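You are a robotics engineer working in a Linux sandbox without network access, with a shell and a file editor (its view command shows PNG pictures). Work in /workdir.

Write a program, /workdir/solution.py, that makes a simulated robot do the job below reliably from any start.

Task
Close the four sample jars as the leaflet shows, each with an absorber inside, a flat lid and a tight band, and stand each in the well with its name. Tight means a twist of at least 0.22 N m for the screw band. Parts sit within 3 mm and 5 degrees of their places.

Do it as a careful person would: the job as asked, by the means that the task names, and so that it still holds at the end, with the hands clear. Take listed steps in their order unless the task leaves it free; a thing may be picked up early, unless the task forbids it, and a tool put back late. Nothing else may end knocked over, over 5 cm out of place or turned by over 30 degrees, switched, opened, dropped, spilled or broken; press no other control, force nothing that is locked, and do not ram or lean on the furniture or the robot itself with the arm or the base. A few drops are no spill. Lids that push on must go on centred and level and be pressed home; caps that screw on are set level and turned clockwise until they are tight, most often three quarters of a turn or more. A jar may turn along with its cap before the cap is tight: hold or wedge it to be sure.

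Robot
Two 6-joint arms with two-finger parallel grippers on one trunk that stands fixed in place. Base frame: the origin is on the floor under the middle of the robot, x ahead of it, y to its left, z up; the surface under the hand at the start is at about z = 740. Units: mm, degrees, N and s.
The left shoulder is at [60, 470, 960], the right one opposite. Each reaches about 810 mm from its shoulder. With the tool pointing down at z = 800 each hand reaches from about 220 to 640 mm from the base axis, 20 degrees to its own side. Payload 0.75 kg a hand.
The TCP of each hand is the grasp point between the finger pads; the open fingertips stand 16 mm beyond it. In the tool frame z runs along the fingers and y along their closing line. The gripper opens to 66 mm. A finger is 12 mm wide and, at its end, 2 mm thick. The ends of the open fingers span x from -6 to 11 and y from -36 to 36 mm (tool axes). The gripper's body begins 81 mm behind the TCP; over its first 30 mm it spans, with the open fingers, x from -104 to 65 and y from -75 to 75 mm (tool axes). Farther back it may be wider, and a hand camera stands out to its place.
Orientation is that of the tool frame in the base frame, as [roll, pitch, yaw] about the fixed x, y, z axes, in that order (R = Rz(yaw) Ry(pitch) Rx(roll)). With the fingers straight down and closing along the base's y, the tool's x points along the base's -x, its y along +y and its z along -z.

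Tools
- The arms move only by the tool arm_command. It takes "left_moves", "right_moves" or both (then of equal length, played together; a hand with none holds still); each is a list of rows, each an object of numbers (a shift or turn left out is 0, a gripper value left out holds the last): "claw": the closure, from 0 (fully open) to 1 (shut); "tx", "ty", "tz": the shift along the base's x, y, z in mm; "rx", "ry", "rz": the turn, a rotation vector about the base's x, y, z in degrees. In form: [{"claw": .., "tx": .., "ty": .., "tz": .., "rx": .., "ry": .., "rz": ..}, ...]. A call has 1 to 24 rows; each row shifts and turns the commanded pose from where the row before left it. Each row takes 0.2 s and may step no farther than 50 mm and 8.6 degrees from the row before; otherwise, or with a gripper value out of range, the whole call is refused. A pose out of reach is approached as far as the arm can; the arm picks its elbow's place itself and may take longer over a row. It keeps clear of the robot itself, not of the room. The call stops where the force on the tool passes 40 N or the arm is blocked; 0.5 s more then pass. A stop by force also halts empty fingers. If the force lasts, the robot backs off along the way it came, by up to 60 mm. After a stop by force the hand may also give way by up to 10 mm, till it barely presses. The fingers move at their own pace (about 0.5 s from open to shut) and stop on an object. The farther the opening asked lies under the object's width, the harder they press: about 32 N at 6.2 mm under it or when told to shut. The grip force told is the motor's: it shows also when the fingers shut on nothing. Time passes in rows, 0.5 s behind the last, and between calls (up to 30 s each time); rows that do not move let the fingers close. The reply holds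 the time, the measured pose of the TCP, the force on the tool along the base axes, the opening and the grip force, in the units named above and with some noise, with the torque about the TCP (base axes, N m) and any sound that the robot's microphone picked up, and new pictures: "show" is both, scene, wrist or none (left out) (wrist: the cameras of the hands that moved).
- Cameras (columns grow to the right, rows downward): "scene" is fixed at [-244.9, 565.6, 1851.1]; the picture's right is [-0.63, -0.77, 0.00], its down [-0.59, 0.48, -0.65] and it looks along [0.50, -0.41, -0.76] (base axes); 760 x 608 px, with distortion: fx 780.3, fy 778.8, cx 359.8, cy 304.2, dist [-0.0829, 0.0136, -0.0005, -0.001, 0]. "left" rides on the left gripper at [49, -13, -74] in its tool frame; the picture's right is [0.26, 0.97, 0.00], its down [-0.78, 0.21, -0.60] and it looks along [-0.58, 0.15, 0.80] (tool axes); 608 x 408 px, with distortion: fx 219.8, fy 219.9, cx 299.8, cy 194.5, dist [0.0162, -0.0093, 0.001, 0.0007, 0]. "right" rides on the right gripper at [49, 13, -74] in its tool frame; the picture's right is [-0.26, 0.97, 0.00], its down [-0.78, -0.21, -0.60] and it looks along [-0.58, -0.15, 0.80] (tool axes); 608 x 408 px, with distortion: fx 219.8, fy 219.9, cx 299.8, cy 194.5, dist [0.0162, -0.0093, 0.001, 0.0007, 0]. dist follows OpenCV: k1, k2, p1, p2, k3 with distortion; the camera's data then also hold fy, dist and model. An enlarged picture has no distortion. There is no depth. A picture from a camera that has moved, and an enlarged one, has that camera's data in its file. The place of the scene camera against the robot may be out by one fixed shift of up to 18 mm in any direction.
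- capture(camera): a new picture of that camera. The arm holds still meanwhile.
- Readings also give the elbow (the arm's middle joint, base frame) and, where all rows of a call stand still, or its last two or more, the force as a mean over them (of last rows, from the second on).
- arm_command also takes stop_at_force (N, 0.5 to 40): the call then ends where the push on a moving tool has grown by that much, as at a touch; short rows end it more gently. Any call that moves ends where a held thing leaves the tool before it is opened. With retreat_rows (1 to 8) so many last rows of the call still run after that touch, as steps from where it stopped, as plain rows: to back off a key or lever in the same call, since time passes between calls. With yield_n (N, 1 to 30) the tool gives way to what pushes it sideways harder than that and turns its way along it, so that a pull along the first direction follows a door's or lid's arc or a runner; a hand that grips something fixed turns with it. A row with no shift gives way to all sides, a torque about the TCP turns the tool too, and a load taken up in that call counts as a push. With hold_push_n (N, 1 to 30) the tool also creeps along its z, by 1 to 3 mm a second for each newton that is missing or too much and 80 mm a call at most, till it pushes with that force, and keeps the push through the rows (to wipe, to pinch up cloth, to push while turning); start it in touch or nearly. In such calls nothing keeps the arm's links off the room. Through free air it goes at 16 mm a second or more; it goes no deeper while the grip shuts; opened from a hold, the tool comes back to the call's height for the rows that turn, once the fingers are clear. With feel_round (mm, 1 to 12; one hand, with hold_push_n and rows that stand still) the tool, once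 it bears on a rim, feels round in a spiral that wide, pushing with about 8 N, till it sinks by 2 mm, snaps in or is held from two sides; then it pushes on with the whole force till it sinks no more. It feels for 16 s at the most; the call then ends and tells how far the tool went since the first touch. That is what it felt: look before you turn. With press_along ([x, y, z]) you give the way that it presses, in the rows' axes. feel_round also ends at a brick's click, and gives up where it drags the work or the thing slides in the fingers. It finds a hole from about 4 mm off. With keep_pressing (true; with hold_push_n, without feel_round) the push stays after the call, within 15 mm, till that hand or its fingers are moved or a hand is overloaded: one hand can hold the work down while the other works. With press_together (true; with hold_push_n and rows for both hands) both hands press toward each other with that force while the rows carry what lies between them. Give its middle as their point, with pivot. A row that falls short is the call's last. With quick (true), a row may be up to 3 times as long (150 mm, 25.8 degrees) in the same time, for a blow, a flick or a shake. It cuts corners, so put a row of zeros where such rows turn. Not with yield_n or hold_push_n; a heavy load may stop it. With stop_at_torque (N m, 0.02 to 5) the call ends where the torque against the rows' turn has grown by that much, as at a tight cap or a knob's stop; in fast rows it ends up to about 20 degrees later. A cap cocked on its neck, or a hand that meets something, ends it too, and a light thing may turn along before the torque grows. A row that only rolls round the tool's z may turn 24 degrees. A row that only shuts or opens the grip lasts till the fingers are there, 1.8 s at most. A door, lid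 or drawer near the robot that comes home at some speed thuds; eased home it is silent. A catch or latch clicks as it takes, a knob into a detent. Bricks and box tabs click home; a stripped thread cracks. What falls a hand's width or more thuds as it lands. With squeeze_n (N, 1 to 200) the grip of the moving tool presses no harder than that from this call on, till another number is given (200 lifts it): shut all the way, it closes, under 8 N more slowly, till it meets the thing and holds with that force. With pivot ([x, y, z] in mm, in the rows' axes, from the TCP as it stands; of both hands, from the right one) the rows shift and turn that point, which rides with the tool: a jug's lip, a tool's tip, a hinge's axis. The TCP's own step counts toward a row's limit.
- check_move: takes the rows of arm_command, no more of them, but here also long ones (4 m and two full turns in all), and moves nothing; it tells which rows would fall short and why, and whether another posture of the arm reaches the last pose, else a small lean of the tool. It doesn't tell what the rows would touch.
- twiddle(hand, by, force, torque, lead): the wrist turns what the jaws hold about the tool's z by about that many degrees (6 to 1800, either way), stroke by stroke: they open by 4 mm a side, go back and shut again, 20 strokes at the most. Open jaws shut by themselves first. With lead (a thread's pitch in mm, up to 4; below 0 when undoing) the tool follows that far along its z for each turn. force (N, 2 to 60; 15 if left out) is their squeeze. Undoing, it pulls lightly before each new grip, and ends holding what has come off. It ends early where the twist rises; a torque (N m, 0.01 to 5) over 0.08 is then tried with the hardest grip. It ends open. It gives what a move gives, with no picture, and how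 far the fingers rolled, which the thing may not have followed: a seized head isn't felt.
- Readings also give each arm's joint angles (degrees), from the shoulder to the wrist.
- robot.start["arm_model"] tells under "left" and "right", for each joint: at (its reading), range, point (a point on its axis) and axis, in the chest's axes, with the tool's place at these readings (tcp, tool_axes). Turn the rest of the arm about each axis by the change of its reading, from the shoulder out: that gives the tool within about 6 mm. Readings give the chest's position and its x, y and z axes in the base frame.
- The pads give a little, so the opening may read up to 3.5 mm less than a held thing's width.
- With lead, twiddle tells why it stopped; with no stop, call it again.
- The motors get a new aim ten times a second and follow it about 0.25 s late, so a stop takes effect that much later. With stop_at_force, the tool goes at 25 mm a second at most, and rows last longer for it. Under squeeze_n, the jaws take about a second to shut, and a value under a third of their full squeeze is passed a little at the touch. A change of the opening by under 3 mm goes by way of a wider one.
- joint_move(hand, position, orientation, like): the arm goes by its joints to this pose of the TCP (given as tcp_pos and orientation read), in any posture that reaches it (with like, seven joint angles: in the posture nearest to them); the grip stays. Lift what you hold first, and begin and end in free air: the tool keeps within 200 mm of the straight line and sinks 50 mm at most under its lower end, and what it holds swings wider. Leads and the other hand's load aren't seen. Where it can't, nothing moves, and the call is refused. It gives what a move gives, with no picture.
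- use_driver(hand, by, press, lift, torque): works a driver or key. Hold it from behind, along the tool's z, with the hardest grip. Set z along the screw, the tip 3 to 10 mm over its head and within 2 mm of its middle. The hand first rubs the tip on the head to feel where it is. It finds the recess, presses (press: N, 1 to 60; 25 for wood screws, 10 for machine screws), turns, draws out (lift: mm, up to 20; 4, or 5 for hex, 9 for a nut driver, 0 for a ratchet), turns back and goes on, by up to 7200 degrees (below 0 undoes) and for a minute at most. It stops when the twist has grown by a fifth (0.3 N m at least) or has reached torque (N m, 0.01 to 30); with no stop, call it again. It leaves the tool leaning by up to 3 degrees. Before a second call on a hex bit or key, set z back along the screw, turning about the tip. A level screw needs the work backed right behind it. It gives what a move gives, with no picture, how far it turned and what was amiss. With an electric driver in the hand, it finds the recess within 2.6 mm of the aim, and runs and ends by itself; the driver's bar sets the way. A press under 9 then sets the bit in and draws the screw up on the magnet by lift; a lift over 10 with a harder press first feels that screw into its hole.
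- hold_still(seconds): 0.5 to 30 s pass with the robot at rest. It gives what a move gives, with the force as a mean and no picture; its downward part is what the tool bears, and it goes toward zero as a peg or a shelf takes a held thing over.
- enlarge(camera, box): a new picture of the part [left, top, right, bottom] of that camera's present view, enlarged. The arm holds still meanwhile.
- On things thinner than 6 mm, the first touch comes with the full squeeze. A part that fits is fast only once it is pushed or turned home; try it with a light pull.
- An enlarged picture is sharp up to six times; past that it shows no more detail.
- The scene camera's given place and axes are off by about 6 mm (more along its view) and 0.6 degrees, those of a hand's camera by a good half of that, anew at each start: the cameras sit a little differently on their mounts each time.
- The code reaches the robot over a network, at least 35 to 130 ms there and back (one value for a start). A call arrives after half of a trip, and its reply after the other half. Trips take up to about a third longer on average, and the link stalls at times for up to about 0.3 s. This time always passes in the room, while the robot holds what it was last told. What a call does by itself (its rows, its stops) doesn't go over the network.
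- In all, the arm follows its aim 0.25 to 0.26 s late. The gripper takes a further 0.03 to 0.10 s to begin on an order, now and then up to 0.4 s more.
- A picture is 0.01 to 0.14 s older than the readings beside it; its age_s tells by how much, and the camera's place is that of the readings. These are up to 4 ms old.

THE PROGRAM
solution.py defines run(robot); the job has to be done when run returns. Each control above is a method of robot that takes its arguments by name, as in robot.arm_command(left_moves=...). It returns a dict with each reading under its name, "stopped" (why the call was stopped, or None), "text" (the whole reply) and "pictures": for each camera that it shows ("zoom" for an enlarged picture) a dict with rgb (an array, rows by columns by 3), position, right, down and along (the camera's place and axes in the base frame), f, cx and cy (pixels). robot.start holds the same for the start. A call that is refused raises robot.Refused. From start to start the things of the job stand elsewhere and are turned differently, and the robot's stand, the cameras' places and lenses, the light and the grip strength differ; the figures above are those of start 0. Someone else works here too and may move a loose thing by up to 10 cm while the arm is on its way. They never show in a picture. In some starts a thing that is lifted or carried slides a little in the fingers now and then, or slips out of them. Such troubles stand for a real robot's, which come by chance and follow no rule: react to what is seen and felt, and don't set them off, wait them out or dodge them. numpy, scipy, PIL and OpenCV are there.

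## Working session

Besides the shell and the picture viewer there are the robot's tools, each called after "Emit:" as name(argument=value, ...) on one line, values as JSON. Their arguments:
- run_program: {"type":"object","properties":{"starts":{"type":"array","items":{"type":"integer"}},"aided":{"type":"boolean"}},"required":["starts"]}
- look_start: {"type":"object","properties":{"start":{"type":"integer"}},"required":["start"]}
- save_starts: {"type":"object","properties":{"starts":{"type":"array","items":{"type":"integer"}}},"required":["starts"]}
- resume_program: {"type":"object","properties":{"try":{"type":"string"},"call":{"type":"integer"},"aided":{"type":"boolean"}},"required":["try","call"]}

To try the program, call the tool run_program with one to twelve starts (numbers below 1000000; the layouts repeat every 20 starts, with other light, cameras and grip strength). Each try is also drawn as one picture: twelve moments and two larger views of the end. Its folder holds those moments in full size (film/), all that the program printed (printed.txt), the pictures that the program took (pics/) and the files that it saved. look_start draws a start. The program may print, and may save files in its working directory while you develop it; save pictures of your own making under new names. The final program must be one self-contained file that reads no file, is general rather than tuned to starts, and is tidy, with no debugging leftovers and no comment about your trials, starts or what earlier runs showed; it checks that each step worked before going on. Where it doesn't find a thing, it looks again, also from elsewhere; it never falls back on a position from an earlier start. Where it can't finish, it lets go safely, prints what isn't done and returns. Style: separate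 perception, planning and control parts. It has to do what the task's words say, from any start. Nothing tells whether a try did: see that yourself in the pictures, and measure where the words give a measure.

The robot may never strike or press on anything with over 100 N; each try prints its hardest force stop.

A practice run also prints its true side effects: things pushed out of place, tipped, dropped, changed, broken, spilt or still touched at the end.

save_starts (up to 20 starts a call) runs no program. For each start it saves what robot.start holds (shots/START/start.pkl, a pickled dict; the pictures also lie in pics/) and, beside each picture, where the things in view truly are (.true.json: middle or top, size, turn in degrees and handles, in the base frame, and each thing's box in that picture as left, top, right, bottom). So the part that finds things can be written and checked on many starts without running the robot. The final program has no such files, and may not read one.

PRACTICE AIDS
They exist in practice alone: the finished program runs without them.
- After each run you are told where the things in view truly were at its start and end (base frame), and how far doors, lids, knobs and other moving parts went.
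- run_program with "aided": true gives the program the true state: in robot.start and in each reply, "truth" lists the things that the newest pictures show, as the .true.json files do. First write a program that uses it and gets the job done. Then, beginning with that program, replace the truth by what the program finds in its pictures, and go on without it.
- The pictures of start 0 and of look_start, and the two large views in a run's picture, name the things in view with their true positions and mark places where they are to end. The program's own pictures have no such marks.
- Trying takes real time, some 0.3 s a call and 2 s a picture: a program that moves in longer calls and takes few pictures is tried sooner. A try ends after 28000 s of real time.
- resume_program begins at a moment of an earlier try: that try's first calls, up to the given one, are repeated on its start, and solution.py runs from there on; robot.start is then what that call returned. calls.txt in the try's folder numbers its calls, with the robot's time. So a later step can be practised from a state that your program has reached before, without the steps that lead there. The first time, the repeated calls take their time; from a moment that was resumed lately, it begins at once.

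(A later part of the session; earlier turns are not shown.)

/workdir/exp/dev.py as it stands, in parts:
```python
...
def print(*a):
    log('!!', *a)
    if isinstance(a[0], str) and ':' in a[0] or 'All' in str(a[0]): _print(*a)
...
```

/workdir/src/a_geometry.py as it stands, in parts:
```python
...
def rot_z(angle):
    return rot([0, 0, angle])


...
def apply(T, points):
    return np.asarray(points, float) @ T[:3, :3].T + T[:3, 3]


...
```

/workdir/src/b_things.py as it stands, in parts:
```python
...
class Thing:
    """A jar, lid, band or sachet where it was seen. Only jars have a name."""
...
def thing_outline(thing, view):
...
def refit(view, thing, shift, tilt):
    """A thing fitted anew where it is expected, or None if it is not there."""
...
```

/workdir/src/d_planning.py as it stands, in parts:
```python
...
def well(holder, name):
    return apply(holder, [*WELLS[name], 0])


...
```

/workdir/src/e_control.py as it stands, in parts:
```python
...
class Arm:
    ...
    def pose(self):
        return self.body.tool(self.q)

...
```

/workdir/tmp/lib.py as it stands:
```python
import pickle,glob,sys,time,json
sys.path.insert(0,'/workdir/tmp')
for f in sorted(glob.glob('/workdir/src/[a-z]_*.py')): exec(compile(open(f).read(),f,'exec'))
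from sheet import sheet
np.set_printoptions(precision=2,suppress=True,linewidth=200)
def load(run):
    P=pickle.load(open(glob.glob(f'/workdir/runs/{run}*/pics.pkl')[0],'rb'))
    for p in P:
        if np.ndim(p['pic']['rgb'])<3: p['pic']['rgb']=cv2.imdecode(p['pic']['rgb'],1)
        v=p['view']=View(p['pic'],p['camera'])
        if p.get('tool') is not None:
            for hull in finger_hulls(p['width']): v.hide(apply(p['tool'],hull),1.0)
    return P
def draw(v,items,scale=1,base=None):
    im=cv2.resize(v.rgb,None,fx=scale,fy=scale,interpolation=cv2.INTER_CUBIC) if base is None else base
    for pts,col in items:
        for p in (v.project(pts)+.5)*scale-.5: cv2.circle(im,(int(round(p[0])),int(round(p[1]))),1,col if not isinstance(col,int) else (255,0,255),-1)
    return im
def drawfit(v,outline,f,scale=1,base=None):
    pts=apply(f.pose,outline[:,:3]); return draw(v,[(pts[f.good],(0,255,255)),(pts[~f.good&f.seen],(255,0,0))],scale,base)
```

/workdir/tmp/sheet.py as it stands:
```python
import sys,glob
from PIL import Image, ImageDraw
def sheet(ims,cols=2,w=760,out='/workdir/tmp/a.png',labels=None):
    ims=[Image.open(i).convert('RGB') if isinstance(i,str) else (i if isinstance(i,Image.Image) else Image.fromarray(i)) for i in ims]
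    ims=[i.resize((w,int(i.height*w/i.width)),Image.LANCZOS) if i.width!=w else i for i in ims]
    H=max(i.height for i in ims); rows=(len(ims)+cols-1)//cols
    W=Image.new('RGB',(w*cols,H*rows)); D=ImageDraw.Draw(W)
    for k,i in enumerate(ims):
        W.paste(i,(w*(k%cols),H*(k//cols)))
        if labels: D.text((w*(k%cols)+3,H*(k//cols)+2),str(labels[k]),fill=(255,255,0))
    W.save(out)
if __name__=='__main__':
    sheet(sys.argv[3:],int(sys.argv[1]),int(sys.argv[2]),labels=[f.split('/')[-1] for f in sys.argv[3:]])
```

```bash
cd /workdir; grep -v "joints allow" runs/028_start5/o.txt | sed -n '300,560p' | cut -c1-260 | grep -v "^   force"
```

```text
  refit ('lid', None, array([ 491.3, -129.7,  768.7]), 'tilt', 0.5, 'q', 0.86) moved [-0.6 -0.2  2.3] TRUE ([486.0, -136.0, 766.0], -90.0, 0)
    trim [-0.76 -0.61 -1.62] F [ 5.6  4.3 -0.1]
  grip 0.0 -> 50.6 at [ 490.04 -130.39  778.86] lean 16 F [ 7.   4.9 -0.3] q [39. 43. 82. -2. 41. -5.]
pic 84 t=708 call=429 _a/add_lid/drop_on/bring_over/check_hold
  refit ('lid', None, array([421.3,  47.1, 829.6]), 'tilt', 0.6, 'q', 1.0) moved [ 0.4  0.7 -0.3] TRUE ([417.0, 40.0, 828.0], -75.0, 1)
  held ('lid', None, array([421.3,  47.1, 829.6]), 'tilt', 0.6, 'q', 1.0) in tool [ 0.75 -0.02 10.63] w 50.5
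    trim [0.41 0.29 0.77] F [0.1 1.1 1.8]
  grip 59.7 -> 59.6 at [418.63  43.2  824.89] lean 15 F [7.  9.3 1.7] q [56. 55. 48. -4. 64. -2.]
pic 85 t=718 call=437 _a/add_lid/seated/look_in
  near None TRUE ([413.0, 42.0, 809.0], -76.0, 7)
pic 86 t=720 call=439 _a/add_lid/seated/look_in
  near None TRUE ([413.0, 42.0, 809.0], -76.0, 7)
!! add_lid: the lid does not lie flat on the spinach jar
  grip 66.0 -> 65.7 at [422.25  29.39 885.88] lean 15 F [-8.1 -9.9  0. ] q [ 54.  51.  45.   0.  73. -15.]
pic 87 t=725 call=443 _a/add_lid/seated/look_in
  near None TRUE ([416.0, 39.0, 779.0], 159.0, 0)
pic 88 t=727 call=445 _a/add_lid/seated/look_in
  near None TRUE ([416.0, 39.0, 779.0], 159.0, 0)
pic 89 t=730 call=447 _a/add_lid/drop_on/choose/inspect
  near ('lid', None, array([ 582.1, -308. ,  767.4]), 'tilt', 0.0, 'q', 1.0) TRUE ([575.0, -314.0, 766.0], -90.0, 0)
pic 90 t=735 call=450 _a/add_lid/drop_on/pick
  refit ('lid', None, array([ 582.5, -308.1,  769.3]), 'tilt', 0.2, 'q', 1.0) moved [ 0.4 -0.   1.9] TRUE ([575.0, -314.0, 766.0], -90.0, 0)
    trim [ 0.7  -1.15 -1.96] F [4.6 1.6 0. ]
  grip 0.0 -> 50.8 at [ 582.98 -309.04  779.28] lean 16 F [6.9 2.7 0. ] q [18. 42. 83. -5. 40.  7.]
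pic 91 t=750 call=460 _a/add_lid/drop_on/bring_over/check_hold
  refit ('lid', None, array([421.2,  46.8, 828.7]), 'tilt', 0.5, 'q', 1.0) moved [ 0.2  0.1 -0.3] TRUE ([417.0, 40.0, 827.0], -45.0, 0)
  held ('lid', None, array([421.2,  46.8, 828.7]), 'tilt', 0.5, 'q', 1.0) in tool [ 2.93 -0.1   9.85] w 50.8
    trim [-0.09 -0.68  5.11] F [3.9 8.1 3.5]
  grip 59.8 -> 60.1 at [421.7   44.09 830.18] lean 16 F [0.4 3.4 3.2] q [55. 55. 47. -1. 64. -3.]
pic 92 t=763 call=470 _a/add_lid/seated/look_in
  near None TRUE ([416.0, 38.0, 813.0], -43.0, 7)
pic 93 t=765 call=472 _a/add_lid/seated/look_in
  near None TRUE ([416.0, 38.0, 813.0], -43.0, 7)
!! add_lid: the lid does not lie flat on the spinach jar
  grip 66.0 -> 65.7 at [423.7   28.67 884.69] lean 15 F [-7.8 -8.8  0.5] q [ 54.  51.  45.   0.  72. -15.]
pic 94 t=770 call=476 _a/add_lid/seated/look_in
  near None TRUE ([416.0, 39.0, 779.0], 160.0, 0)
pic 95 t=772 call=478 _a/add_lid/seated/look_in
  near None TRUE ([416.0, 39.0, 779.0], 160.0, 0)
pic 96 t=776 call=480 add_lid/drop_on/choose/survey
pic 97 t=779 call=482 add_lid/drop_on/choose/survey
pic 98 t=782 call=484 add_lid/drop_on/choose/survey
pic 99 t=784 call=486 add_lid/drop_on/choose/survey
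survey 
    ('band', None, array([ 314.5, -209.8,  760. ]), 'tilt', 20.5, 'q', 0.85) 
    ('band', None, array([ 404.4, -107.9,  766.8]), 'tilt', 0.0, 'q', 0.99) 
    ('band', None, array([ 401.3, -403.2,  753.2]), 'tilt', 0.0, 'q', 0.95) 
    ('band', None, array([ 418.5, -206.1,  767.3]), 'tilt', 0.0, 'q', 0.98) 
    ('sachet', None, array([ 570.9, -312.5,  768. ]), 'tilt', 0.0, 'q', 0.8) 
    ('sachet', None, array([ 570.1, -223.6,  768. ]), 'tilt', 0.0, 'q', 0.8) 
    ('sachet', None, array([ 479.2, -136.8,  768. ]), 'tilt', 0.0, 'q', 0.8) 
    ('sachet', None, array([ 568.4, -134.1,  768. ]), 'tilt', 0.0, 'q', 0.8)
pic 100 t=794 call=489 add_lid/drop_on/choose/survey
pic 101 t=798 call=491 add_lid/drop_on/choose/survey
pic 102 t=800 call=493 add_lid/drop_on/choose/survey
pic 103 t=803 call=495 add_lid/drop_on/choose/survey
pic 104 t=806 call=497 add_lid/drop_on/choose/survey
pic 105 t=810 call=500 add_lid/drop_on/choose/survey
pic 106 t=813 call=502 add_lid/drop_on/choose/survey
pic 107 t=816 call=504 add_lid/drop_on/choose/survey
pic 108 t=819 call=506 add_lid/drop_on/choose/survey
survey 
    ('band', None, array([ 404.4, -107.9,  766.8]), 'tilt', 0.0, 'q', 0.99) 
    ('band', None, array([ 401.3, -403.2,  753.2]), 'tilt', 0.0, 'q', 0.95) 
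    ('band', None, array([ 418.5, -206.1,  767.3]), 'tilt', 0.0, 'q', 0.98) 
    ('band', None, array([ 314.7, -209.5,  753.9]), 'tilt', 0.0, 'q', 0.95) 
    ('sachet', None, array([ 570.9, -312.5,  768. ]), 'tilt', 0.0, 'q', 0.8) 
    ('sachet', None, array([ 570.1, -223.6,  768. ]), 'tilt', 0.0, 'q', 0.8) 
    ('sachet', None, array([ 479.2, -136.8,  768. ]), 'tilt', 0.0, 'q', 0.8) 
    ('sachet', None, array([ 568.4, -134.1,  768. ]), 'tilt', 0.0, 'q', 0.8) 
    ('sachet', None, array([561.2, 282.6, 768. ]), 'tilt', 0.0, 'q', 0.8) 
    ('sachet', None, array([569.1, 340.1, 768. ]), 'tilt', 0.0, 'q', 0.8) 
    ('sachet', None, array([578.4, 394.2, 768. ]), 'tilt', 0.0, 'q', 0.8) 
    ('sachet', None, array([587.7, 449.2, 768. ]), 'tilt', 0.0, 'q', 0.8)
pic 109 t=836 call=509 add_lid/drop_on/choose/survey
pic 110 t=839 call=511 add_lid/drop_on/choose/survey
pic 111 t=841 call=513 add_lid/drop_on/choose/survey
pic 112 t=844 call=515 add_lid/drop_on/choose/survey
pic 113 t=846 call=517 add_lid/drop_on/choose/survey
pic 114 t=851 call=520 add_lid/drop_on/choose/survey
pic 115 t=854 call=522 add_lid/drop_on/choose/survey
pic 116 t=856 call=524 add_lid/drop_on/choose/survey
pic 117 t=860 call=526 add_lid/drop_on/choose/survey
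survey 
    ('band', None, array([ 404.4, -107.9,  766.8]), 'tilt', 0.0, 'q', 0.99) 
    ('band', None, array([ 401.3, -403.2,  753.2]), 'tilt', 0.0, 'q', 0.95) 
    ('band', None, array([ 418.5, -206.1,  767.3]), 'tilt', 0.0, 'q', 0.98) 
    ('band', None, array([ 314.7, -209.5,  753.9]), 'tilt', 0.0, 'q', 0.95) 
    ('sachet', None, array([ 570.9, -312.5,  768. ]), 'tilt', 0.0, 'q', 0.8) 
    ('sachet', None, array([ 570.1, -223.6,  768. ]), 'tilt', 0.0, 'q', 0.8) 
    ('sachet', None, array([ 479.2, -136.8,  768. ]), 'tilt', 0.0, 'q', 0.8) 
    ('sachet', None, array([ 568.4, -134.1,  768. ]), 'tilt', 0.0, 'q', 0.8) 
    ('sachet', None, array([561.2, 282.6, 768. ]), 'tilt', 0.0, 'q', 0.8) 
    ('sachet', None, array([569.1, 340.1, 768. ]), 'tilt', 0.0, 'q', 0.8) 
    ('sachet', None, array([578.4, 394.2, 768. ]), 'tilt', 0.0, 'q', 0.8) 
    ('sachet', None, array([587.7, 449.2, 768. ]), 'tilt', 0.0, 'q', 0.8)
pic 118 t=877 call=529 add_lid/drop_on/choose/survey
pic 119 t=881 call=531 add_lid/drop_on/choose/survey
pic 120 t=884 call=533 add_lid/drop_on/choose/survey
pic 121 t=887 call=535 add_lid/drop_on/choose/survey
pic 122 t=889 call=537 add_lid/drop_on/choose/survey
pic 123 t=893 call=540 add_lid/drop_on/choose/survey
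pic 124 t=896 call=542 add_lid/drop_on/choose/survey
pic 125 t=898 call=544 add_lid/drop_on/choose/survey
pic 126 t=901 call=546 add_lid/drop_on/choose/survey
survey 
    ('band', None, array([ 404.4, -107.9,  766.8]), 'tilt', 0.0, 'q', 0.99) 
    ('band', None, array([ 418.5, -206.1,  767.3]), 'tilt', 0.0, 'q', 0.98) 
    ('band', None, array([ 314.7, -209.5,  753.9]), 'tilt', 0.0, 'q', 0.95) 
    ('band', None, array([ 401.7, -403. ,  753.1]), 'tilt', 0.0, 'q', 0.96) 
    ('sachet', None, array([ 570.9, -312.5,  768. ]), 'tilt', 0.0, 'q', 0.8) 
    ('sachet', None, array([ 570.1, -223.6,  768. ]), 'tilt', 0.0, 'q', 0.8) 
    ('sachet', None, array([ 479.2, -136.8,  768. ]), 'tilt', 0.0, 'q', 0.8) 
    ('sachet', None, array([ 568.4, -134.1,  768. ]), 'tilt', 0.0, 'q', 0.8) 
    ('sachet', None, array([561.2, 282.6, 768. ]), 'tilt', 0.0, 'q', 0.8) 
    ('sachet', None, array([569.1, 340.1, 768. ]), 'tilt', 0.0, 'q', 0.8) 
    ('sachet', None, array([578.4, 394.2, 768. ]), 'tilt', 0.0, 'q', 0.8) 
    ('sachet', None, array([587.7, 449.2, 768. ]), 'tilt', 0.0, 'q', 0.8)
pic 127 t=916 call=549 add_lid/drop_on/choose/survey
pic 128 t=919 call=551 add_lid/drop_on/choose/survey
pic 129 t=922 call=553 add_lid/drop_on/choose/survey
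pic 130 t=925 call=555 add_lid/drop_on/choose/survey
pic 131 t=927 call=557 add_lid/drop_on/choose/survey
pic 132 t=932 call=560 add_lid/drop_on/choose/survey
pic 133 t=935 call=562 add_lid/drop_on/choose/survey
pic 134 t=938 call=564 add_lid/drop_on/choose/survey
pic 135 t=940 call=566 add_lid/drop_on/choose/survey
survey 
    ('band', None, array([ 404.4, -107.9,  766.8]), 'tilt', 0.0, 'q', 0.99) 
    ('band', None, array([ 418.5, -206.1,  767.3]), 'tilt', 0.0, 'q', 0.98) 
    ('band', None, array([ 314.7, -209.5,  753.9]), 'tilt', 0.0, 'q', 0.95) 
    ('band', None, array([ 401.7, -403. ,  753.1]), 'tilt', 0.0, 'q', 0.96) 
    ('sachet', None, array([ 570.9, -312.5,  768. ]), 'tilt', 0.0, 'q', 0.8) 
    ('sachet', None, array([ 570.1, -223.6,  768. ]), 'tilt', 0.0, 'q', 0.8) 
    ('sachet', None, array([ 479.2, -136.8,  768. ]), 'tilt', 0.0, 'q', 0.8) 
    ('sachet', None, array([ 568.4, -134.1,  768. ]), 'tilt', 0.0, 'q', 0.8) 
    ('sachet', None, array([561.2, 282.6, 768. ]), 'tilt', 0.0, 'q', 0.8) 
    ('sachet', None, array([569.1, 340.1, 768. ]), 'tilt', 0.0, 'q', 0.8) 
    ('sachet', None, array([578.4, 394.2, 768. ]), 'tilt', 0.0, 'q', 0.8) 
    ('sachet', None, array([587.7, 449.2, 768. ]), 'tilt', 0.0, 'q', 0.8)
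pic 136 t=957 call=569 add_lid/drop_on/choose/survey
pic 137 t=960 call=571 add_lid/drop_on/choose/survey
pic 138 t=962 call=573 add_lid/drop_on/choose/survey
pic 139 t=964 call=575 add_lid/drop_on/choose/survey
pic 140 t=967 call=577 add_lid/drop_on/choose/survey
pic 141 t=971 call=580 add_lid/drop_on/choose/survey
pic 142 t=974 call=582 add_lid/drop_on/choose/survey
pic 143 t=977 call=584 add_lid/drop_on/choose/survey
pic 144 t=979 call=586 add_lid/drop_on/choose/survey
survey 
    ('band', None, array([ 404.4, -107.9,  766.8]), 'tilt', 0.0, 'q', 0.99) 
    ('band', None, array([ 418.5, -206.1,  767.3]), 'tilt', 0.0, 'q', 0.98) 
    ('band', None, array([ 314.7, -209.5,  753.9]), 'tilt', 0.0, 'q', 0.95) 
    ('band', None, array([ 401.7, -403. ,  753.1]), 'tilt', 0.0, 'q', 0.96) 
    ('sachet', None, array([ 570.9, -312.5,  768. ]), 'tilt', 0.0, 'q', 0.8) 
    ('sachet', None, array([ 570.1, -223.6,  768. ]), 'tilt', 0.0, 'q', 0.8) 
    ('sachet', None, array([ 479.2, -136.8,  768. ]), 'tilt', 0.0, 'q', 0.8) 
    ('sachet', None, array([ 568.4, -134.1,  768. ]), 'tilt', 0.0, 'q', 0.8) 
    ('sachet', None, array([561.2, 282.6, 768. ]), 'tilt', 0.0, 'q', 0.8) 
    ('sachet', None, array([569.1, 340.1, 768. ]), 'tilt', 0.0, 'q', 0.8) 
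    ('sachet', None, array([578.4, 394.2, 768. ]), 'tilt', 0.0, 'q', 0.8) 
    ('sachet', None, array([587.7, 449.2, 768. ]), 'tilt', 0.0, 'q', 0.8)
pic 145 t=995 call=589 add_lid/drop_on/choose/survey
pic 146 t=998 call=591 add_lid/drop_on/choose/survey
pic 147 t=1001 call=593 add_lid/drop_on/choose/survey
pic 148 t=1003 call=595 add_lid/drop_on/choose/survey
pic 149 t=1006 call=597 add_lid/drop_on/choose/survey
pic 150 t=1010 call=600 add_lid/drop_on/choose/survey
pic 151 t=1013 call=602 add_lid/drop_on/choose/survey
pic 152 t=1015 call=604 add_lid/drop_on/choose/survey
pic 153 t=1018 call=606 add_lid/drop_on/choose/survey
survey 
    ('band', None, array([ 404.4, -107.9,  766.8]), 'tilt', 0.0, 'q', 0.99) 
    ('band', None, array([ 418.5, -206.1,  767.3]), 'tilt', 0.0, 'q', 0.98) 
    ('band', None, array([ 314.7, -209.5,  753.9]), 'tilt', 0.0, 'q', 0.95) 
    ('band', None, array([ 401.7, -403. ,  753.1]), 'tilt', 0.0, 'q', 0.96) 
    ('sachet', None, array([ 570.9, -312.5,  768. ]), 'tilt', 0.0, 'q', 0.8) 
    ('sachet', None, array([ 570.1, -223.6,  768. ]), 'tilt', 0.0, 'q', 0.8) 
    ('sachet', None, array([ 479.2, -136.8,  768. ]), 'tilt', 0.0, 'q', 0.8) 
    ('sachet', None, array([ 568.4, -134.1,  768. ]), 'tilt', 0.0, 'q', 0.8) 
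    ('sachet', None, array([561.2, 282.6, 768. ]), 'tilt', 0.0, 'q', 0.8) 
    ('sachet', None, array([569.1, 340.1, 768. ]), 'tilt', 0.0, 'q', 0.8) 
    ('sachet', None, array([578.4, 394.2, 768. ]), 'tilt', 0.0, 'q', 0.8) 
    ('sachet', None, array([587.7, 449.2, 768. ]), 'tilt', 0.0, 'q', 0.8)
pic 154 t=1038 call=609 add_lid/drop_on/choose/survey
pic 155 t=1041 call=611 add_lid/drop_on/choose/survey
pic 156 t=1044 call=613 add_lid/drop_on/choose/survey
pic 157 t=1047 call=615 add_lid/drop_on/choose/survey
pic 158 t=1049 call=617 add_lid/drop_on/choose/survey
pic 159 t=1054 call=620 add_lid/drop_on/choose/survey
pic 160 t=1057 call=622 add_lid/drop_on/choose/survey
pic 161 t=1060 call=624 add_lid/drop_on/choose/survey
pic 162 t=1062 call=626 add_lid/drop_on/choose/survey
survey 
    ('band', None, array([ 418.5, -206.1,  767.3]), 'tilt', 0.0, 'q', 0.98) 
    ('band', None, array([ 401.7, -403. ,  753.1]), 'tilt', 0.0, 'q', 0.96) 
    ('band', None, array([ 405.6, -107.6,  760.5]), 'tilt', 18.8, 'q', 1.0) 
    ('band', None, array([ 314.9, -208.5,  752.6]), 'tilt', 0.1, 'q', 0.97) 
    ('sachet', None, array([ 570.9, -312.5,  768. ]), 'tilt', 0.0, 'q', 0.8) 
    ('sachet', None, array([ 570.1, -223.6,  768. ]), 'tilt', 0.0, 'q', 0.8) 
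    ('sachet', None, array([ 479.2, -136.8,  768. ]), 'tilt', 0.0, 'q', 0.8) 
    ('sachet', None, array([ 568.4, -134.1,  768. ]), 'tilt', 0.0, 'q', 0.8) 
    ('sachet', None, array([561.2, 282.6, 768. ]), 'tilt', 0.0, 'q', 0.8) 
    ('sachet', None, array([569.1, 340.1, 768. ]), 'tilt', 0.0, 'q', 0.8) 
    ('sachet', None, array([578.4, 394.2, 768. ]), 'tilt', 0.0, 'q', 0.8) 
    ('sachet', None, array([587.7, 449.2, 768. ]), 'tilt', 0.0, 'q', 0.8)
!! add_lid: no lid is to be found
  grip 66.0 -> 65.7 at [ 367.93 -352.58 1004.38] lean 0 F [ 3.7  1.  -0.3] q [ 22.  -5. 107.  -4.  80.  10.]
pic 163 t=1082 call=630 _a/add_lid/seated/look_in
  near None TRUE ([416.0, 39.0, 779.0], 160.0, 0)
pic 164 t=1084 call=632 _a/add_lid/seated/look_in
  near None TRUE ([416.0, 39.0, 779.0], 160.0, 0)
pic 165 t=1087 call=634 add_lid/drop_on/choose/survey
pic 166 t=1091 call=636 add_lid/drop_on/choose/survey
pic 167 t=1093 call=638 add_lid/drop_on/choose/survey
pic 168 t=1096 call=640 add_lid/drop_on/choose/survey
survey 
    ('band', None, array([ 418.5, -206.1,  767.3]), 'tilt', 0.0, 'q', 0.98) 
    ('band', None, array([ 405.6, -107.6,  760.5]), 'tilt', 18.8, 'q', 1.0) 
    ('band', None, array([ 314.9, -208.5,  752.6]), 'tilt', 0.1, 'q', 0.97) 
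    ('band', None, array([ 401.4, -404.7,  751.5]), 'tilt', 0.0, 'q', 0.96) 
    ('sachet', None, array([ 570.9, -312.5,  768. ]), 'tilt', 0.0, 'q', 0.8) 
    ('sachet', None, array([ 570.1, -223.6,  768. ]), 'tilt', 0.0, 'q', 0.8) 
    ('sachet', None, array([ 479.2, -136.8,  768. ]), 'tilt', 0.0, 'q', 0.8) 
    ('sachet', None, array([ 568.4, -134.1,  768. ]), 'tilt', 0.0, 'q', 0.8) 
    ('sachet', None, array([561.2, 282.6, 768. ]), 'tilt', 0.0, 'q', 0.8) 
    ('sachet', None, array([569.1, 340.1, 768. ]), 'tilt', 0.0, 'q', 0.8) 
    ('sachet', None, array([578.4, 394.2, 768. ]), 'tilt', 0.0, 'q', 0.8) 
    ('sachet', None, array([587.7, 449.2, 768. ]), 'tilt', 0.0, 'q', 0.8)
pic 169 t=1106 call=643 add_lid/drop_on/choose/survey
pic 170 t=1110 call=645 add_lid/drop_on/choose/survey
pic 171 t=1112 call=647 add_lid/drop_on/choose/survey
pic 172 t=1115 call=649 add_lid/drop_on/choose/survey
pic 173 t=1118 call=651 add_lid/drop_on/choose/survey
pic 174 t=1122 call=654 add_lid/drop_on/choose/survey
pic 175 t=1125 call=656 add_lid/drop_on/choose/survey
pic 176 t=1128 call=658 add_lid/drop_on/choose/survey
pic 177 t=1131 call=660 add_lid/drop_on/choose/survey
survey 
    ('band', None, array([ 418.5, -206.1,  767.3]), 'tilt', 0.0, 'q', 0.98) 
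    ('band', None, array([ 405.6, -107.6,  760.5]), 'tilt', 18.8, 'q', 1.0) 
    ('band', None, array([ 314.9, -208.5,  752.6]), 'tilt', 0.1, 'q', 0.97) 
    ('band', None, array([ 401.4, -404.7,  751.5]), 'tilt', 0.0, 'q', 0.96) 
    ('sachet', None, array([ 570.9, -312.5,  768. ]), 'tilt', 0.0, 'q', 0.8) 
    ('sachet', None, array([ 570.1, -223.6,  768. ]), 'tilt', 0.0, 'q', 0.8) 
    ('sachet', None, array([ 479.2, -136.8,  768. ]), 'tilt', 0.0, 'q', 0.8) 
```

```bash
cd /workdir; grep -v "joints allow" runs/028_start5/o.txt | sed -n '168,304p' | cut -c1-220 | grep -v "^   force"
```

```text
    trim [-0.65  0.03  5.51] F [ 0.8 -2.1  2.2]
    trim [0.12 0.93 3.43] F [-0.3  2.   4.7]
    trim [ 0.7  -0.57  1.43] F [ 1.6 -4.8  3.9]
    trim [-0.82  0.45 -1.44] F [-1.1  3.2  2.7]
  sink True [-1.08  0.71 -1.84]
  grip 64.0 -> 64.2 at [319.15 121.15 796.37] lean 8 F [-2.   0.2  4.8] q [ 55.  27. 106.  -2.  38.   7.]
pic 53 t=427 call=257 _a/stand_jar/seated/look_in
  near ('jar', 'pumpkin', array([319.7, 120. , 781.7]), 'tilt', 0.0, 'q', 0.93) TRUE ([315.0, 117.0, 779.0], -126.0, 0)
  refit ('jar', 'pumpkin', array([319.8, 119.9, 781.4]), 'tilt', 0.2, 'q', 0.95) moved [ 0.1 -0.1 -0.3] TRUE ([315.0, 117.0, 779.0], -126.0, 0)
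===== look_at_holder [] call 257 real 292 cpu 29
pic 54 t=429 call=259 _a/look_at_holder
  holder (array([362.4,  80.7, 766.5]), -80.8, 171, np.float64(0.92)) TRUE ([358.0, 76.0, 753.0], -81.0, 0)
===== add_sachet ['spinach'] call 259 real 294 cpu 30
pic 55 t=433 call=261 _a/add_sachet/drop_on/choose/inspect
  near ('sachet', None, array([562.6, 284.3, 768. ]), 'tilt', 0.0, 'q', 0.8) TRUE ([561.0, 276.0, 760.0], -100.0, 90)
  grip 40.0 -> 39.8 at [541.48 292.15 862.72] lean 20 F [17.3 -7.7 -2.2] q [23. 27. 93. -7. 41. 15.]
pic 56 t=437 call=265 _a/add_sachet/drop_on/pick
  near ('sachet', None, array([563. , 284.3, 768. ]), 'tilt', 0.0, 'q', 0.8) TRUE ([561.0, 276.0, 760.0], -100.0, 90)
  refit ('sachet', None, array([563. , 284.3, 768. ]), 'tilt', 0.0, 'q', 0.8) moved [ 0.4 -0.1  0. ] TRUE ([561.0, 276.0, 760.0], -100.0, 90)
    trim [-1.37  0.82 -2.87] F [-1.2  0.7 -0.2]
  grip 0.0 -> 24.4 at [561.89 284.26 778.06] lean 20 F [-0.3  0.1  0.9] q [23. 40. 89. -8. 32. 15.]
  held ('sachet', None, array([416. ,  40.1, 837.4]), 'tilt', 34.4, 'q', 0.8) in tool [2.36 0.   9.84] w 24.4
    trim [-0.14  0.04  0.9 ] F [-8.5 17.6  2.6]
  grip 33.4 -> 32.3 at [412.2   37.13 821.58] lean 55 F [-0.1  1.7  1.5] q [ 68.  59.  57. -54.  82. 112.]
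pic 57 t=469 call=283 _a/add_sachet/look_in
!! area 656.75
===== add_sachet ['beet'] call 283 real 322 cpu 30
pic 58 t=473 call=285 _a/add_sachet/drop_on/choose/inspect
  near ('sachet', None, array([571.9, 339.6, 768. ]), 'tilt', 0.0, 'q', 0.8) TRUE ([570.0, 331.0, 760.0], -100.0, 90)
  grip 40.0 -> 40.4 at [550.67 348.95 859.91] lean 20 F [11.8 -2.7 -4.7] q [15. 26. 96. -3. 39.  3.]
pic 59 t=477 call=289 _a/add_sachet/drop_on/pick
  near ('sachet', None, array([571.7, 339.3, 768. ]), 'tilt', 0.0, 'q', 0.8) TRUE ([570.0, 331.0, 760.0], -100.0, 90)
  refit ('sachet', None, array([571.7, 339.3, 768. ]), 'tilt', 0.0, 'q', 0.8) moved [-0.2 -0.3  0. ] TRUE ([570.0, 331.0, 760.0], -100.0, 90)
    trim [-1.07 -0.14 -1.66] F [ 3.7 -0.5 -0.4]
  grip 0.0 -> 24.8 at [570.67 338.   779.08] lean 20 F [-0.1 -0.4  0.7] q [16. 38. 92. -3. 30.  5.]
  held ('sachet', None, array([338.4,  33.2, 837.7]), 'tilt', 34.9, 'q', 0.8) in tool [ 3.02  0.   10.69] w 24.4
    trim [-0.21 -0.43 -0.71] F [-3.3  4.7  1.4]
  grip 33.4 -> 33.0 at [344.66  34.01 821.65] lean 55 F [-15.   12.    2.7] q [  40.   58.   58.   51.   90. -127.]
pic 60 t=512 call=306 _a/add_sachet/look_in
!! area 664.5
===== add_sachet ['tomato'] call 306 real 346 cpu 31
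pic 61 t=516 call=308 _a/add_sachet/drop_on/choose/inspect
  near ('sachet', None, array([589.5, 449.9, 768. ]), 'tilt', 0.0, 'q', 0.8) TRUE ([590.0, 441.0, 760.0], -100.0, 90)
  grip 40.0 -> 40.2 at [566.09 456.75 860.72] lean 20 F [17.9 -0.7 -3.5] q [ 2. 26. 95.  2. 39. -7.]
pic 62 t=520 call=312 _a/add_sachet/drop_on/pick
  near ('sachet', None, array([590.1, 450. , 768. ]), 'tilt', 0.0, 'q', 0.8) TRUE ([590.0, 441.0, 760.0], -100.0, 90)
  refit ('sachet', None, array([590.1, 450. , 768. ]), 'tilt', 0.0, 'q', 0.8) moved [0.6 0.1 0. ] TRUE ([590.0, 441.0, 760.0], -100.0, 90)
    trim [-0.38 -0.21 -3.57] F [-2.6  0.7 -0.3]
  grip 0.0 -> 24.5 at [590.88 449.43 777.36] lean 20 F [-5.4  1.2  0.5] q [  2.  39.  91.   6.  30. -17.]
  held ('sachet', None, array([404.1, 128.1, 837.8]), 'tilt', 34.6, 'q', 0.8) in tool [4.01 0.   8.5 ] w 24.5
    trim [-0.49 -0.23  0.44] F [-5.1  9.8  0.9]
  grip 33.5 -> 31.9 at [401.68 125.05 821.26] lean 55 F [-2.4  3.7  1.1] q [ 63.  58.  59. -44.  97. 127.]
pic 63 t=554 call=329 _a/add_sachet/look_in
!! area 681.5
===== add_sachet ['pumpkin'] call 329 real 370 cpu 32
pic 64 t=557 call=331 _a/add_sachet/drop_on/choose/inspect
  near ('sachet', None, array([580.7, 395.1, 768. ]), 'tilt', 0.0, 'q', 0.8) TRUE ([580.0, 386.0, 760.0], -100.0, 90)
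  grip 40.0 -> 40.3 at [559.75 402.63 861.09] lean 20 F [10.9 -1.5 -5.6] q [  8.  26.  96.   3.  39. -10.]
pic 65 t=562 call=335 _a/add_sachet/drop_on/pick
  near ('sachet', None, array([581.1, 394.7, 768. ]), 'tilt', 0.0, 'q', 0.8) TRUE ([580.0, 386.0, 760.0], -100.0, 90)
  refit ('sachet', None, array([581.1, 394.7, 768. ]), 'tilt', 0.0, 'q', 0.8) moved [ 0.4 -0.4  0. ] TRUE ([580.0, 386.0, 760.0], -100.0, 90)
    trim [ 0.96  0.12 -0.93] F [ 6.8 -0.5  0.2]
  grip 0.0 -> 24.6 at [581.78 393.92 779.71] lean 20 F [ 3.9 -0.9  0.3] q [ 9. 38. 92.  2. 29. -6.]
  held ('sachet', None, array([316.8, 115.8, 836.9]), 'tilt', 35.1, 'q', 0.8) in tool [ 4.84  0.   10.69] w 24.5
    trim [-0.01 -0.27 -1.73] F [ 0.   0.7 -0.3]
  grip 33.5 -> 31.9 at [317.52 109.   821.51] lean 55 F [-3.6 10.1  2.2] q [ 68.  60.  54. -32. 111. 140.]
pic 66 t=593 call=351 _a/add_sachet/look_in
!! area 683.5
===== look_at_holder [] call 352 real 394 cpu 32
pic 67 t=601 call=354 _a/look_at_holder
  holder (array([361.9,  82.7, 766. ]), -80.7, 141, np.float64(0.84)) TRUE ([358.0, 76.0, 753.0], -81.0, 0)
===== add_lid ['tomato'] call 354 real 396 cpu 33
pic 68 t=603 call=356 _a/add_lid/seated/look_in
  near None TRUE ([403.0, 128.0, 779.0], 172.0, 0)
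pic 69 t=605 call=358 _a/add_lid/seated/look_in
  near None TRUE ([403.0, 128.0, 779.0], 172.0, 0)
pic 70 t=609 call=360 _a/add_lid/drop_on/choose/inspect
  near ('lid', None, array([ 581.3, -128.9,  767.3]), 'tilt', 0.0, 'q', 1.0) TRUE ([575.0, -136.0, 766.0], -90.0, 0)
pic 71 t=613 call=363 _a/add_lid/drop_on/pick
  refit ('lid', None, array([ 580.7, -128.9,  769.5]), 'tilt', 0.2, 'q', 0.97) moved [-0.6  0.   2.2] TRUE ([575.0, -136.0, 766.0], -90.0, 0)
    trim [-0.55 -0.34 -2.44] F [-5.2 -2.3 -0.5]
  grip 0.0 -> 50.7 at [ 579.57 -133.81  778.77] lean 34 F [-1.4 -1.6  0.3] q [ 29.  50.  73.  29.  34. -54.]
pic 72 t=628 call=372 _a/add_lid/drop_on/bring_over/check_hold
  refit ('lid', None, array([404.8, 136.1, 830.2]), 'tilt', 0.2, 'q', 0.98) moved [-0.7 -0.8  0.2] TRUE ([402.0, 130.0, 828.0], -90.0, 0)
  held ('lid', None, array([404.8, 136.1, 830.2]), 'tilt', 0.2, 'q', 0.98) in tool [1.94 0.23 9.67] w 50.7
    trim [ 0.36 -0.41  3.14] F [ -6.4 -16.5  -0.1]
  grip 59.7 -> 59.7 at [403.55 133.5  827.24] lean 34 F [-5.8 -9.4 -1.4] q [62. 61. 42. -6. 46.  5.]
pic 73 t=643 call=383 _a/add_lid/seated/look_in
  near ('lid', None, array([406.8, 136.1, 809.2]), 'tilt', 0.1, 'q', 1.0) TRUE ([403.0, 129.0, 807.0], -90.0, 0)
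  refit ('lid', None, array([406.9, 136.1, 809.1]), 'tilt', 0.2, 'q', 1.0) moved [ 0.   0.  -0.1] TRUE ([403.0, 129.0, 807.0], -90.0, 0)
===== add_lid ['pumpkin'] call 383 real 425 cpu 34
pic 74 t=645 call=385 _a/add_lid/seated/look_in
  near None TRUE ([317.0, 116.0, 779.0], -126.0, 0)
pic 75 t=647 call=387 _a/add_lid/seated/look_in
  near None TRUE ([317.0, 116.0, 779.0], -126.0, 0)
pic 76 t=651 call=389 _a/add_lid/drop_on/choose/inspect
  near ('lid', None, array([ 581.7, -218.4,  767.4]), 'tilt', 0.1, 'q', 1.0) TRUE ([575.0, -225.0, 766.0], -90.0, 0)
  grip 66.0 -> 65.8 at [ 579.29 -229.33  869.63] lean 9 F [21.3 11.5 -2.1] q [26. 44. 60. -4. 70.  3.]
pic 77 t=656 call=393 _a/add_lid/drop_on/pick
  refit ('lid', None, array([ 581.9, -218.5,  769.5]), 'tilt', 0.2, 'q', 1.0) moved [ 0.2 -0.1  2.2] TRUE ([575.0, -225.0, 766.0], -90.0, 0)
    trim [ 0.74 -0.04 -0.47] F [-1.9 -1.   0.7]
  grip 0.0 -> 50.2 at [ 582.25 -219.33  781.17] lean 22 F [-0.9 -0.9  0.8] q [26. 45. 79. -1. 36. -3.]
pic 78 t=670 call=401 _a/add_lid/drop_on/bring_over/check_hold
  refit ('lid', None, array([318.1, 122.1, 827.7]), 'tilt', 0.6, 'q', 1.0) moved [-0.2  0.   0.2] TRUE ([315.0, 116.0, 825.0], -60.0, 1)
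  held ('lid', None, array([318.1, 122.1, 827.7]), 'tilt', 0.6, 'q', 1.0) in tool [ 4.29  0.15 10.64] w 50.2
    trim [-0.48 -0.37  0.93] F [ -5.7 -12.2   0.2]
  grip 59.2 -> 59.6 at [319.5  121.5  827.51] lean 22 F [-2.4 -7.7  0.8] q [68. 55. 49. -7. 56. 12.]
pic 79 t=684 call=411 _a/add_lid/seated/look_in
  near ('lid', None, array([319.3, 122.3, 809.4]), 'tilt', 0.1, 'q', 1.0) TRUE ([316.0, 116.0, 807.0], -59.0, 0)
  refit ('lid', None, array([319.3, 122.2, 809.5]), 'tilt', 0.2, 'q', 1.0) moved [-0.  -0.1  0.1] TRUE ([316.0, 116.0, 807.0], -59.0, 0)
===== add_lid ['spinach'] call 411 real 455 cpu 35
pic 80 t=686 call=413 _a/add_lid/seated/look_in
  near None TRUE ([417.0, 37.0, 779.0], 161.0, 0)
pic 81 t=688 call=415 _a/add_lid/seated/look_in
  near None TRUE ([417.0, 37.0, 779.0], 161.0, 0)
pic 82 t=690 call=417 _a/add_lid/drop_on/choose/inspect
  near ('lid', None, array([ 491.8, -129.6,  766.5]), 'tilt', 0.0, 'q', 1.0) TRUE ([486.0, -136.0, 766.0], -90.0, 0)
  grip 66.0 -> 66.0 at [ 504.49 -131.28  868.76] lean 0 F [ 8.7  6.5 -4.6] q [38. 48. 52. -4. 82.  3.]
pic 83 t=696 call=421 _a/add_lid/drop_on/pick
  refit ('lid', None, array([ 491.3, -129.7,  768.7]), 'tilt', 0.5, 'q', 0.86) moved [-0.6 -0.2  2.3] TRUE ([486.0, -136.0, 766.0], -90.0, 0)
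    trim [-0.76 -0.61 -1.62] F [ 5.6  4.3 -0.1]
  grip 0.0 -> 50.6 at [ 490.04 -130.39  778.86] lean 16 F [ 7.   4.9 -0.3] q [39. 43. 82. -2. 41. -5.]
pic 84 t=708 call=429 _a/add_lid/drop_on/bring_over/check_hold
  refit ('lid', None, array([421.3,  47.1, 829.6]), 'tilt', 0.6, 'q', 1.0) moved [ 0.4  0.7 -0.3] TRUE ([417.0, 40.0, 828.0], -75.0, 1)
```

```bash
cd /workdir; cat > tmp/v.py <<'E'
from lib import *
run=sys.argv[1]; idx=[int(a) for a in sys.argv[4:]]
P=load(run)
sheet([P[i]['view'].rgb for i in idx],int(sys.argv[2]),int(sys.argv[3]),labels=[f"{i} {P[i]['tag'][-32:]}" for i in idx])
E
cd tmp; python v.py 028 3 500 80 81 84 85 86 87
```

```text
(no output)
```

View /workdir/tmp/a.png

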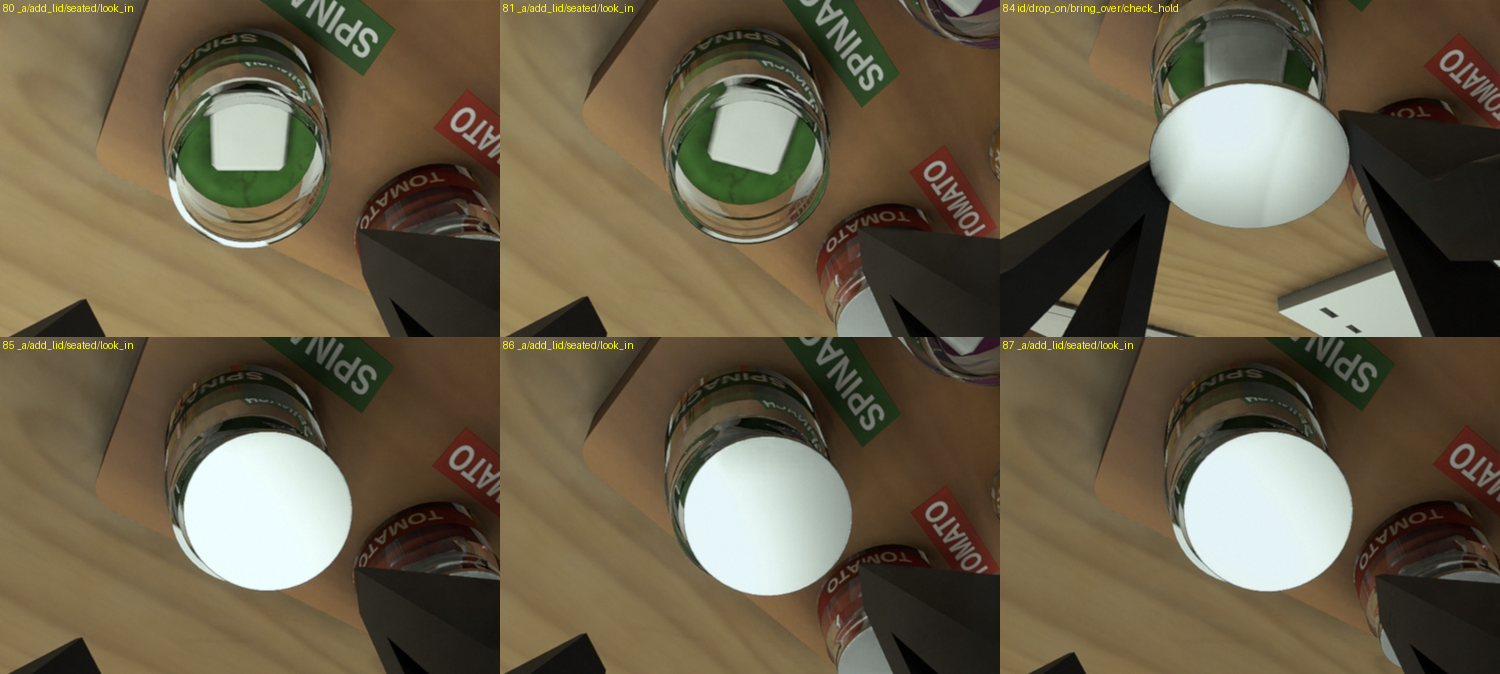

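```bash
cd /workdir/tmp; cat > t2.py <<'E'
from lib import *
P=load('028')
H=pose((361.9,82.7,766),rot_z(-80.7))
ims=[]
for i,name in ((68,'tomato'),(69,'tomato'),(74,'pumpkin'),(75,'pumpkin'),(80,'spinach'),(81,'spinach'),(87,'spinach')):
    v=P[i]['view']; c=well(H,name)
    for off in ((0,0),(3,0),(-2,-3)):
        g=Thing('jar',pose((c[0]+off[0],c[1]+off[1],784.3)),name)
        t=refit(v,g,(3,3,2),0.3)
        print(i,name,c[:2],t and (t.position,round(t.tilt,1),round(t.quality,2)),[k['centre'] for k in P[i]['truth'] if name in k['name'] and 'jar' in k['name']])
    if t: ims.append(draw(v,[(apply(t.pose,thing_outline(t,v)[:,:3]),(255,0,255))]))
sheet(ims,3,500)
E
python t2.py; cat ../src/b_perception.py | sed -n 1,140p
```

```text
68 tomato [405.78 136.5 ] (array([405.52, 135.  , 784.89]), 0.1, np.float64(0.83)) [[403.0, 128.0, 779.0]]
68 tomato [405.78 136.5 ] (array([405.59, 135.1 , 784.8 ]), 0.1, np.float64(0.81)) [[403.0, 128.0, 779.0]]
68 tomato [405.78 136.5 ] (array([405.57, 135.07, 784.83]), 0.1, np.float64(0.81)) [[403.0, 128.0, 779.0]]
69 tomato [405.78 136.5 ] (array([405.7 , 135.19, 785.01]), 0.1, np.float64(0.76)) [[403.0, 128.0, 779.0]]
69 tomato [405.78 136.5 ] (array([405.68, 135.14, 785.06]), 0.1, np.float64(0.76)) [[403.0, 128.0, 779.0]]
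69 tomato [405.78 136.5 ] (array([405.69, 135.14, 785.05]), 0.1, np.float64(0.75)) [[403.0, 128.0, 779.0]]
74 pumpkin [318.94 122.28] (array([320.14, 122.95, 783.  ]), 0.3, np.float64(0.78)) [[317.0, 116.0, 779.0]]
74 pumpkin [318.94 122.28] (array([320.31, 123.26, 782.61]), 0.2, np.float64(0.76)) [[317.0, 116.0, 779.0]]
74 pumpkin [318.94 122.28] (array([320.06, 122.83, 783.18]), 0.3, np.float64(0.75)) [[317.0, 116.0, 779.0]]
75 pumpkin [318.94 122.28] (array([320.61, 122.94, 782.81]), 0.3, np.float64(0.78)) [[317.0, 116.0, 779.0]]
75 pumpkin [318.94 122.28] (array([320.7 , 123.03, 782.65]), 0.3, np.float64(0.77)) [[317.0, 116.0, 779.0]]
75 pumpkin [318.94 122.28] (array([320.57, 122.91, 782.87]), 0.3, np.float64(0.78)) [[317.0, 116.0, 779.0]]
80 spinach [420.65  45.71] (array([420.38,  43.92, 785.12]), 0.3, np.float64(0.77)) [[417.0, 37.0, 779.0]]
80 spinach [420.65  45.71] (array([420.69,  44.32, 784.24]), 0.1, np.float64(0.74)) [[417.0, 37.0, 779.0]]
80 spinach [420.65  45.71] (array([420.47,  44.03, 784.86]), 0.2, np.float64(0.72)) [[417.0, 37.0, 779.0]]
81 spinach [420.65  45.71] (array([420.72,  44.42, 783.88]), 0.1, np.float64(0.79)) [[417.0, 37.0, 779.0]]
81 spinach [420.65  45.71] (array([420.72,  44.42, 783.88]), 0.1, np.float64(0.79)) [[417.0, 37.0, 779.0]]
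81 spinach [420.65  45.71] (array([420.6 ,  44.27, 784.25]), 0.0, np.float64(0.79)) [[417.0, 37.0, 779.0]]
87 spinach [420.65  45.71] None [[416.0, 39.0, 779.0]]
87 spinach [420.65  45.71] None [[416.0, 39.0, 779.0]]
87 spinach [420.65  45.71] None [[416.0, 39.0, 779.0]]


# ====================================================================== perception

TABLE_Z, BOARD_Z, HOLDER_Z, PLATFORM_Z = 740.0, 755.0, 766.0, 830.0
HOLDER_SIZE = (180.0, 190.0, 26.0)
WELL_RADIUS = 28.85
WELLS = {"tomato": (-46.0, 52.0), "spinach": (46.0, 52.0), "pumpkin": (-46.0, -36.0), "beet": (46.0, -36.0)}
LABEL_SIZE, LABEL_BELOW = (56.0, 16.0), 41.5
# The step in log red, green and blue from the holder's wood to each label.
LABEL_STEP = {"tomato": (0.15, -0.65, -0.35), "spinach": (-0.8, -0.1, -0.25),
              "pumpkin": (0.25, 0.15, -0.4), "beet": (-0.55, -0.8, 0.1)}
TIP_Z, PAD_X = 16.0, 3.5  # the fingertips' ends and the pads' middle, in the tool frame
LIGHTER, DARKER, ANY = unit([1, 1, 1]), -unit([1, 1, 1]), np.zeros(3)


class View:
    """A picture and its camera. Points to project are given in the base frame."""

    def __init__(self, picture, camera=None):
        self.rgb = np.asarray(picture["rgb"])
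        self.size = np.array(self.rgb.shape[1::-1])
        self.focal = np.array([picture["f"], picture.get("fy", picture["f"])])
        self.centre = np.array([picture["cx"], picture["cy"]])
        self.dist = np.array(picture.get("dist", np.zeros(5)), float)
        self.camera = stated_camera(picture) if camera is None else camera
        self.log = np.log(cv2.GaussianBlur(self.rgb.astype(np.float32), (0, 0), 0.7) + 10)
        self.free = np.ones(self.rgb.shape[:2], np.uint8)

    def local(self, points):
        return apply(inv(self.camera), points)

    def project(self, points):
        p = self.local(points)
        depth = np.maximum(p[..., 2], 1e-3)
        x, y = p[..., 0] / depth, p[..., 1] / depth
        if self.dist.any():
            k1, k2, p1, p2, k3 = self.dist
            r2 = np.minimum(x * x + y * y, 3.2)
            gain = 1 + r2 * (k1 + r2 * (k2 + r2 * k3))
            x, y = (x * gain + 2 * p1 * x * y + p2 * (r2 + 2 * x * x),
                    y * gain + 2 * p2 * x * y + p1 * (r2 + 2 * y * y))
        return np.clip(np.stack([x, y], -1) * self.focal + self.centre, -1e4, 1e4)

    def scale(self, point):
        """Pixels per mm at a point."""
        return self.focal[0] / max(self.local(point)[2], 10.0)

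    def sample(self, image, pixels):
        pixels = pixels.astype(np.float32)
        return cv2.remap(image, pixels[..., 0], pixels[..., 1], cv2.INTER_LINEAR, borderMode=cv2.BORDER_REPLICATE)

    def shows(self, pixels):
        """Which pixels lie in the picture and clear of the fingers."""
        inside = ((pixels > 2) & (pixels < self.size - 3)).all(-1)
        at = np.clip(np.rint(pixels).astype(int), 0, self.size - 1)
        return inside & (self.free[at[..., 1], at[..., 0]] > 0)

    def hide(self, points, margin=0.0):
        """Mark the convex hull of these points, and margin mm around it, as hidden."""
        hull = cv2.convexHull(np.rint(self.project(points)).astype(np.int32))
        cv2.fillConvexPoly(self.free, hull, 0)
        if margin:
            cv2.polylines(self.free, [hull], True, 0, int(2 * margin * self.scale(np.mean(points, 0))) + 1)

    def ground(self, centre, half, cell):
        """The level plane through centre as a map: its points, their log colours, and which are seen."""
        steps = np.arange(-int(half / cell), int(half / cell) + 1) * cell
        points = np.stack(np.broadcast_arrays(centre[0] + steps[None], centre[1] + steps[:, None], centre[2]), -1)
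        pixels = self.project(points)
        blur = np.clip(0.4 * cell * self.focal[0] / norm(centre - self.camera[:3, 3]), 0.3, 4.0)
        colours = self.sample(cv2.GaussianBlur(self.log, (0, 0), blur), pixels)
        return points, colours, self.shows(pixels) & (self.local(points)[..., 2] > 10)


def stated_camera(picture):
    return pose(picture["position"], orthonormal(np.transpose([picture[k] for k in ("right", "down", "along")])))


def chroma(colours):
    """Red against green and green against blue, from log colours."""
    return np.stack([colours[..., 0] - colours[..., 1], colours[..., 1] - colours[..., 2]], -1)


# An outline is an array with a row for each of its points: the point, the direction of the
# edge there, the direction out of the shape, and the colour step expected on the way out.

def line_outline(a, b, out, step, gap=3.0):
    a, b = np.asarray(a, float), np.asarray(b, float)
    return np.array([np.r_[a + f * (b - a), unit(b - a), out, step]
                     for f in np.linspace(0, 1, max(2, int(norm(b - a) / gap)))])


def circle_outline(centre, radius, step, count=60):
    angles = np.arange(count) * 2 * np.pi / count
    out = np.c_[np.cos(angles), np.sin(angles), 0 * angles]
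    return np.c_[np.asarray(centre) + radius * out, np.cross(UP, out), out, np.tile(step, (count, 1))]


def box_outline(centre, size, step, gap=3.0, corner=1.5):
    sides = []
    for out in np.array([[1.0, 0, 0], [-1, 0, 0], [0, 1, 0], [0, -1, 0]]):
        along = np.cross(UP, out)
        middle = np.asarray(centre) + out * (np.abs(out[:2]) @ size[:2]) / 2
        half = along * (np.abs(along[:2]) @ size[:2] / 2 - corner)
        sides.append(line_outline(middle - half, middle + half, out, step, gap))
    return np.vstack(sides)


def holder_outline():
    parts = [box_outline((0, 0, 0), HOLDER_SIZE, ANY, gap=5.0, corner=10.0)]
    for name, (x, y) in WELLS.items():
        parts.append(circle_outline((x, y, 0), WELL_RADIUS, LIGHTER))
        parts.append(box_outline((x, y - LABEL_BELOW, 0), LABEL_SIZE, -unit(LABEL_STEP[name])))
    return np.vstack(parts)


def finger_outline(width):
    """The edges of both fingertips that the hand's camera sees against the room, in the tool frame."""
    parts = []
    for side in (-1, 1):
        def at(x, y, z):
            return np.array([x, side * (width / 2 + y), z])
        parts += [line_outline(at(0.0, 0, TIP_Z), at(7.7, 0, TIP_Z), UP, LIGHTER, 0.5),
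                  line_outline(at(-2.4, 0.4, 14.5), at(-9.2, 2.2, -5), (-1, 0, 0), LIGHTER, 1.0),
                  line_outline(at(8.7, 2.7, 14.5), at(12.7, 10.8, -5), (1, side, 0), LIGHTER, 1.0)]
    return np.vstack(parts)


def finger_hulls(width):
    """Corner points round each finger, in the tool frame."""
    blade = [[-2, 0, 16.5], [9.5, 0, 16.5], [8.5, 2.1, 16.5], [-20, 0, -40], [22, 0, -40], [21, 26, -40], [-20, 26, -40]]
    root = [[x, y, z] for x in (-20, 23) for y in (0, 45) for z in (-38, -60)]
    return [(np.add(corners, [0, width / 2, 0])) * [1, side, 1] for side in (-1, 1) for corners in (blade, root)]


HOLDER_OUTLINE = holder_outline()


class Fit:
```

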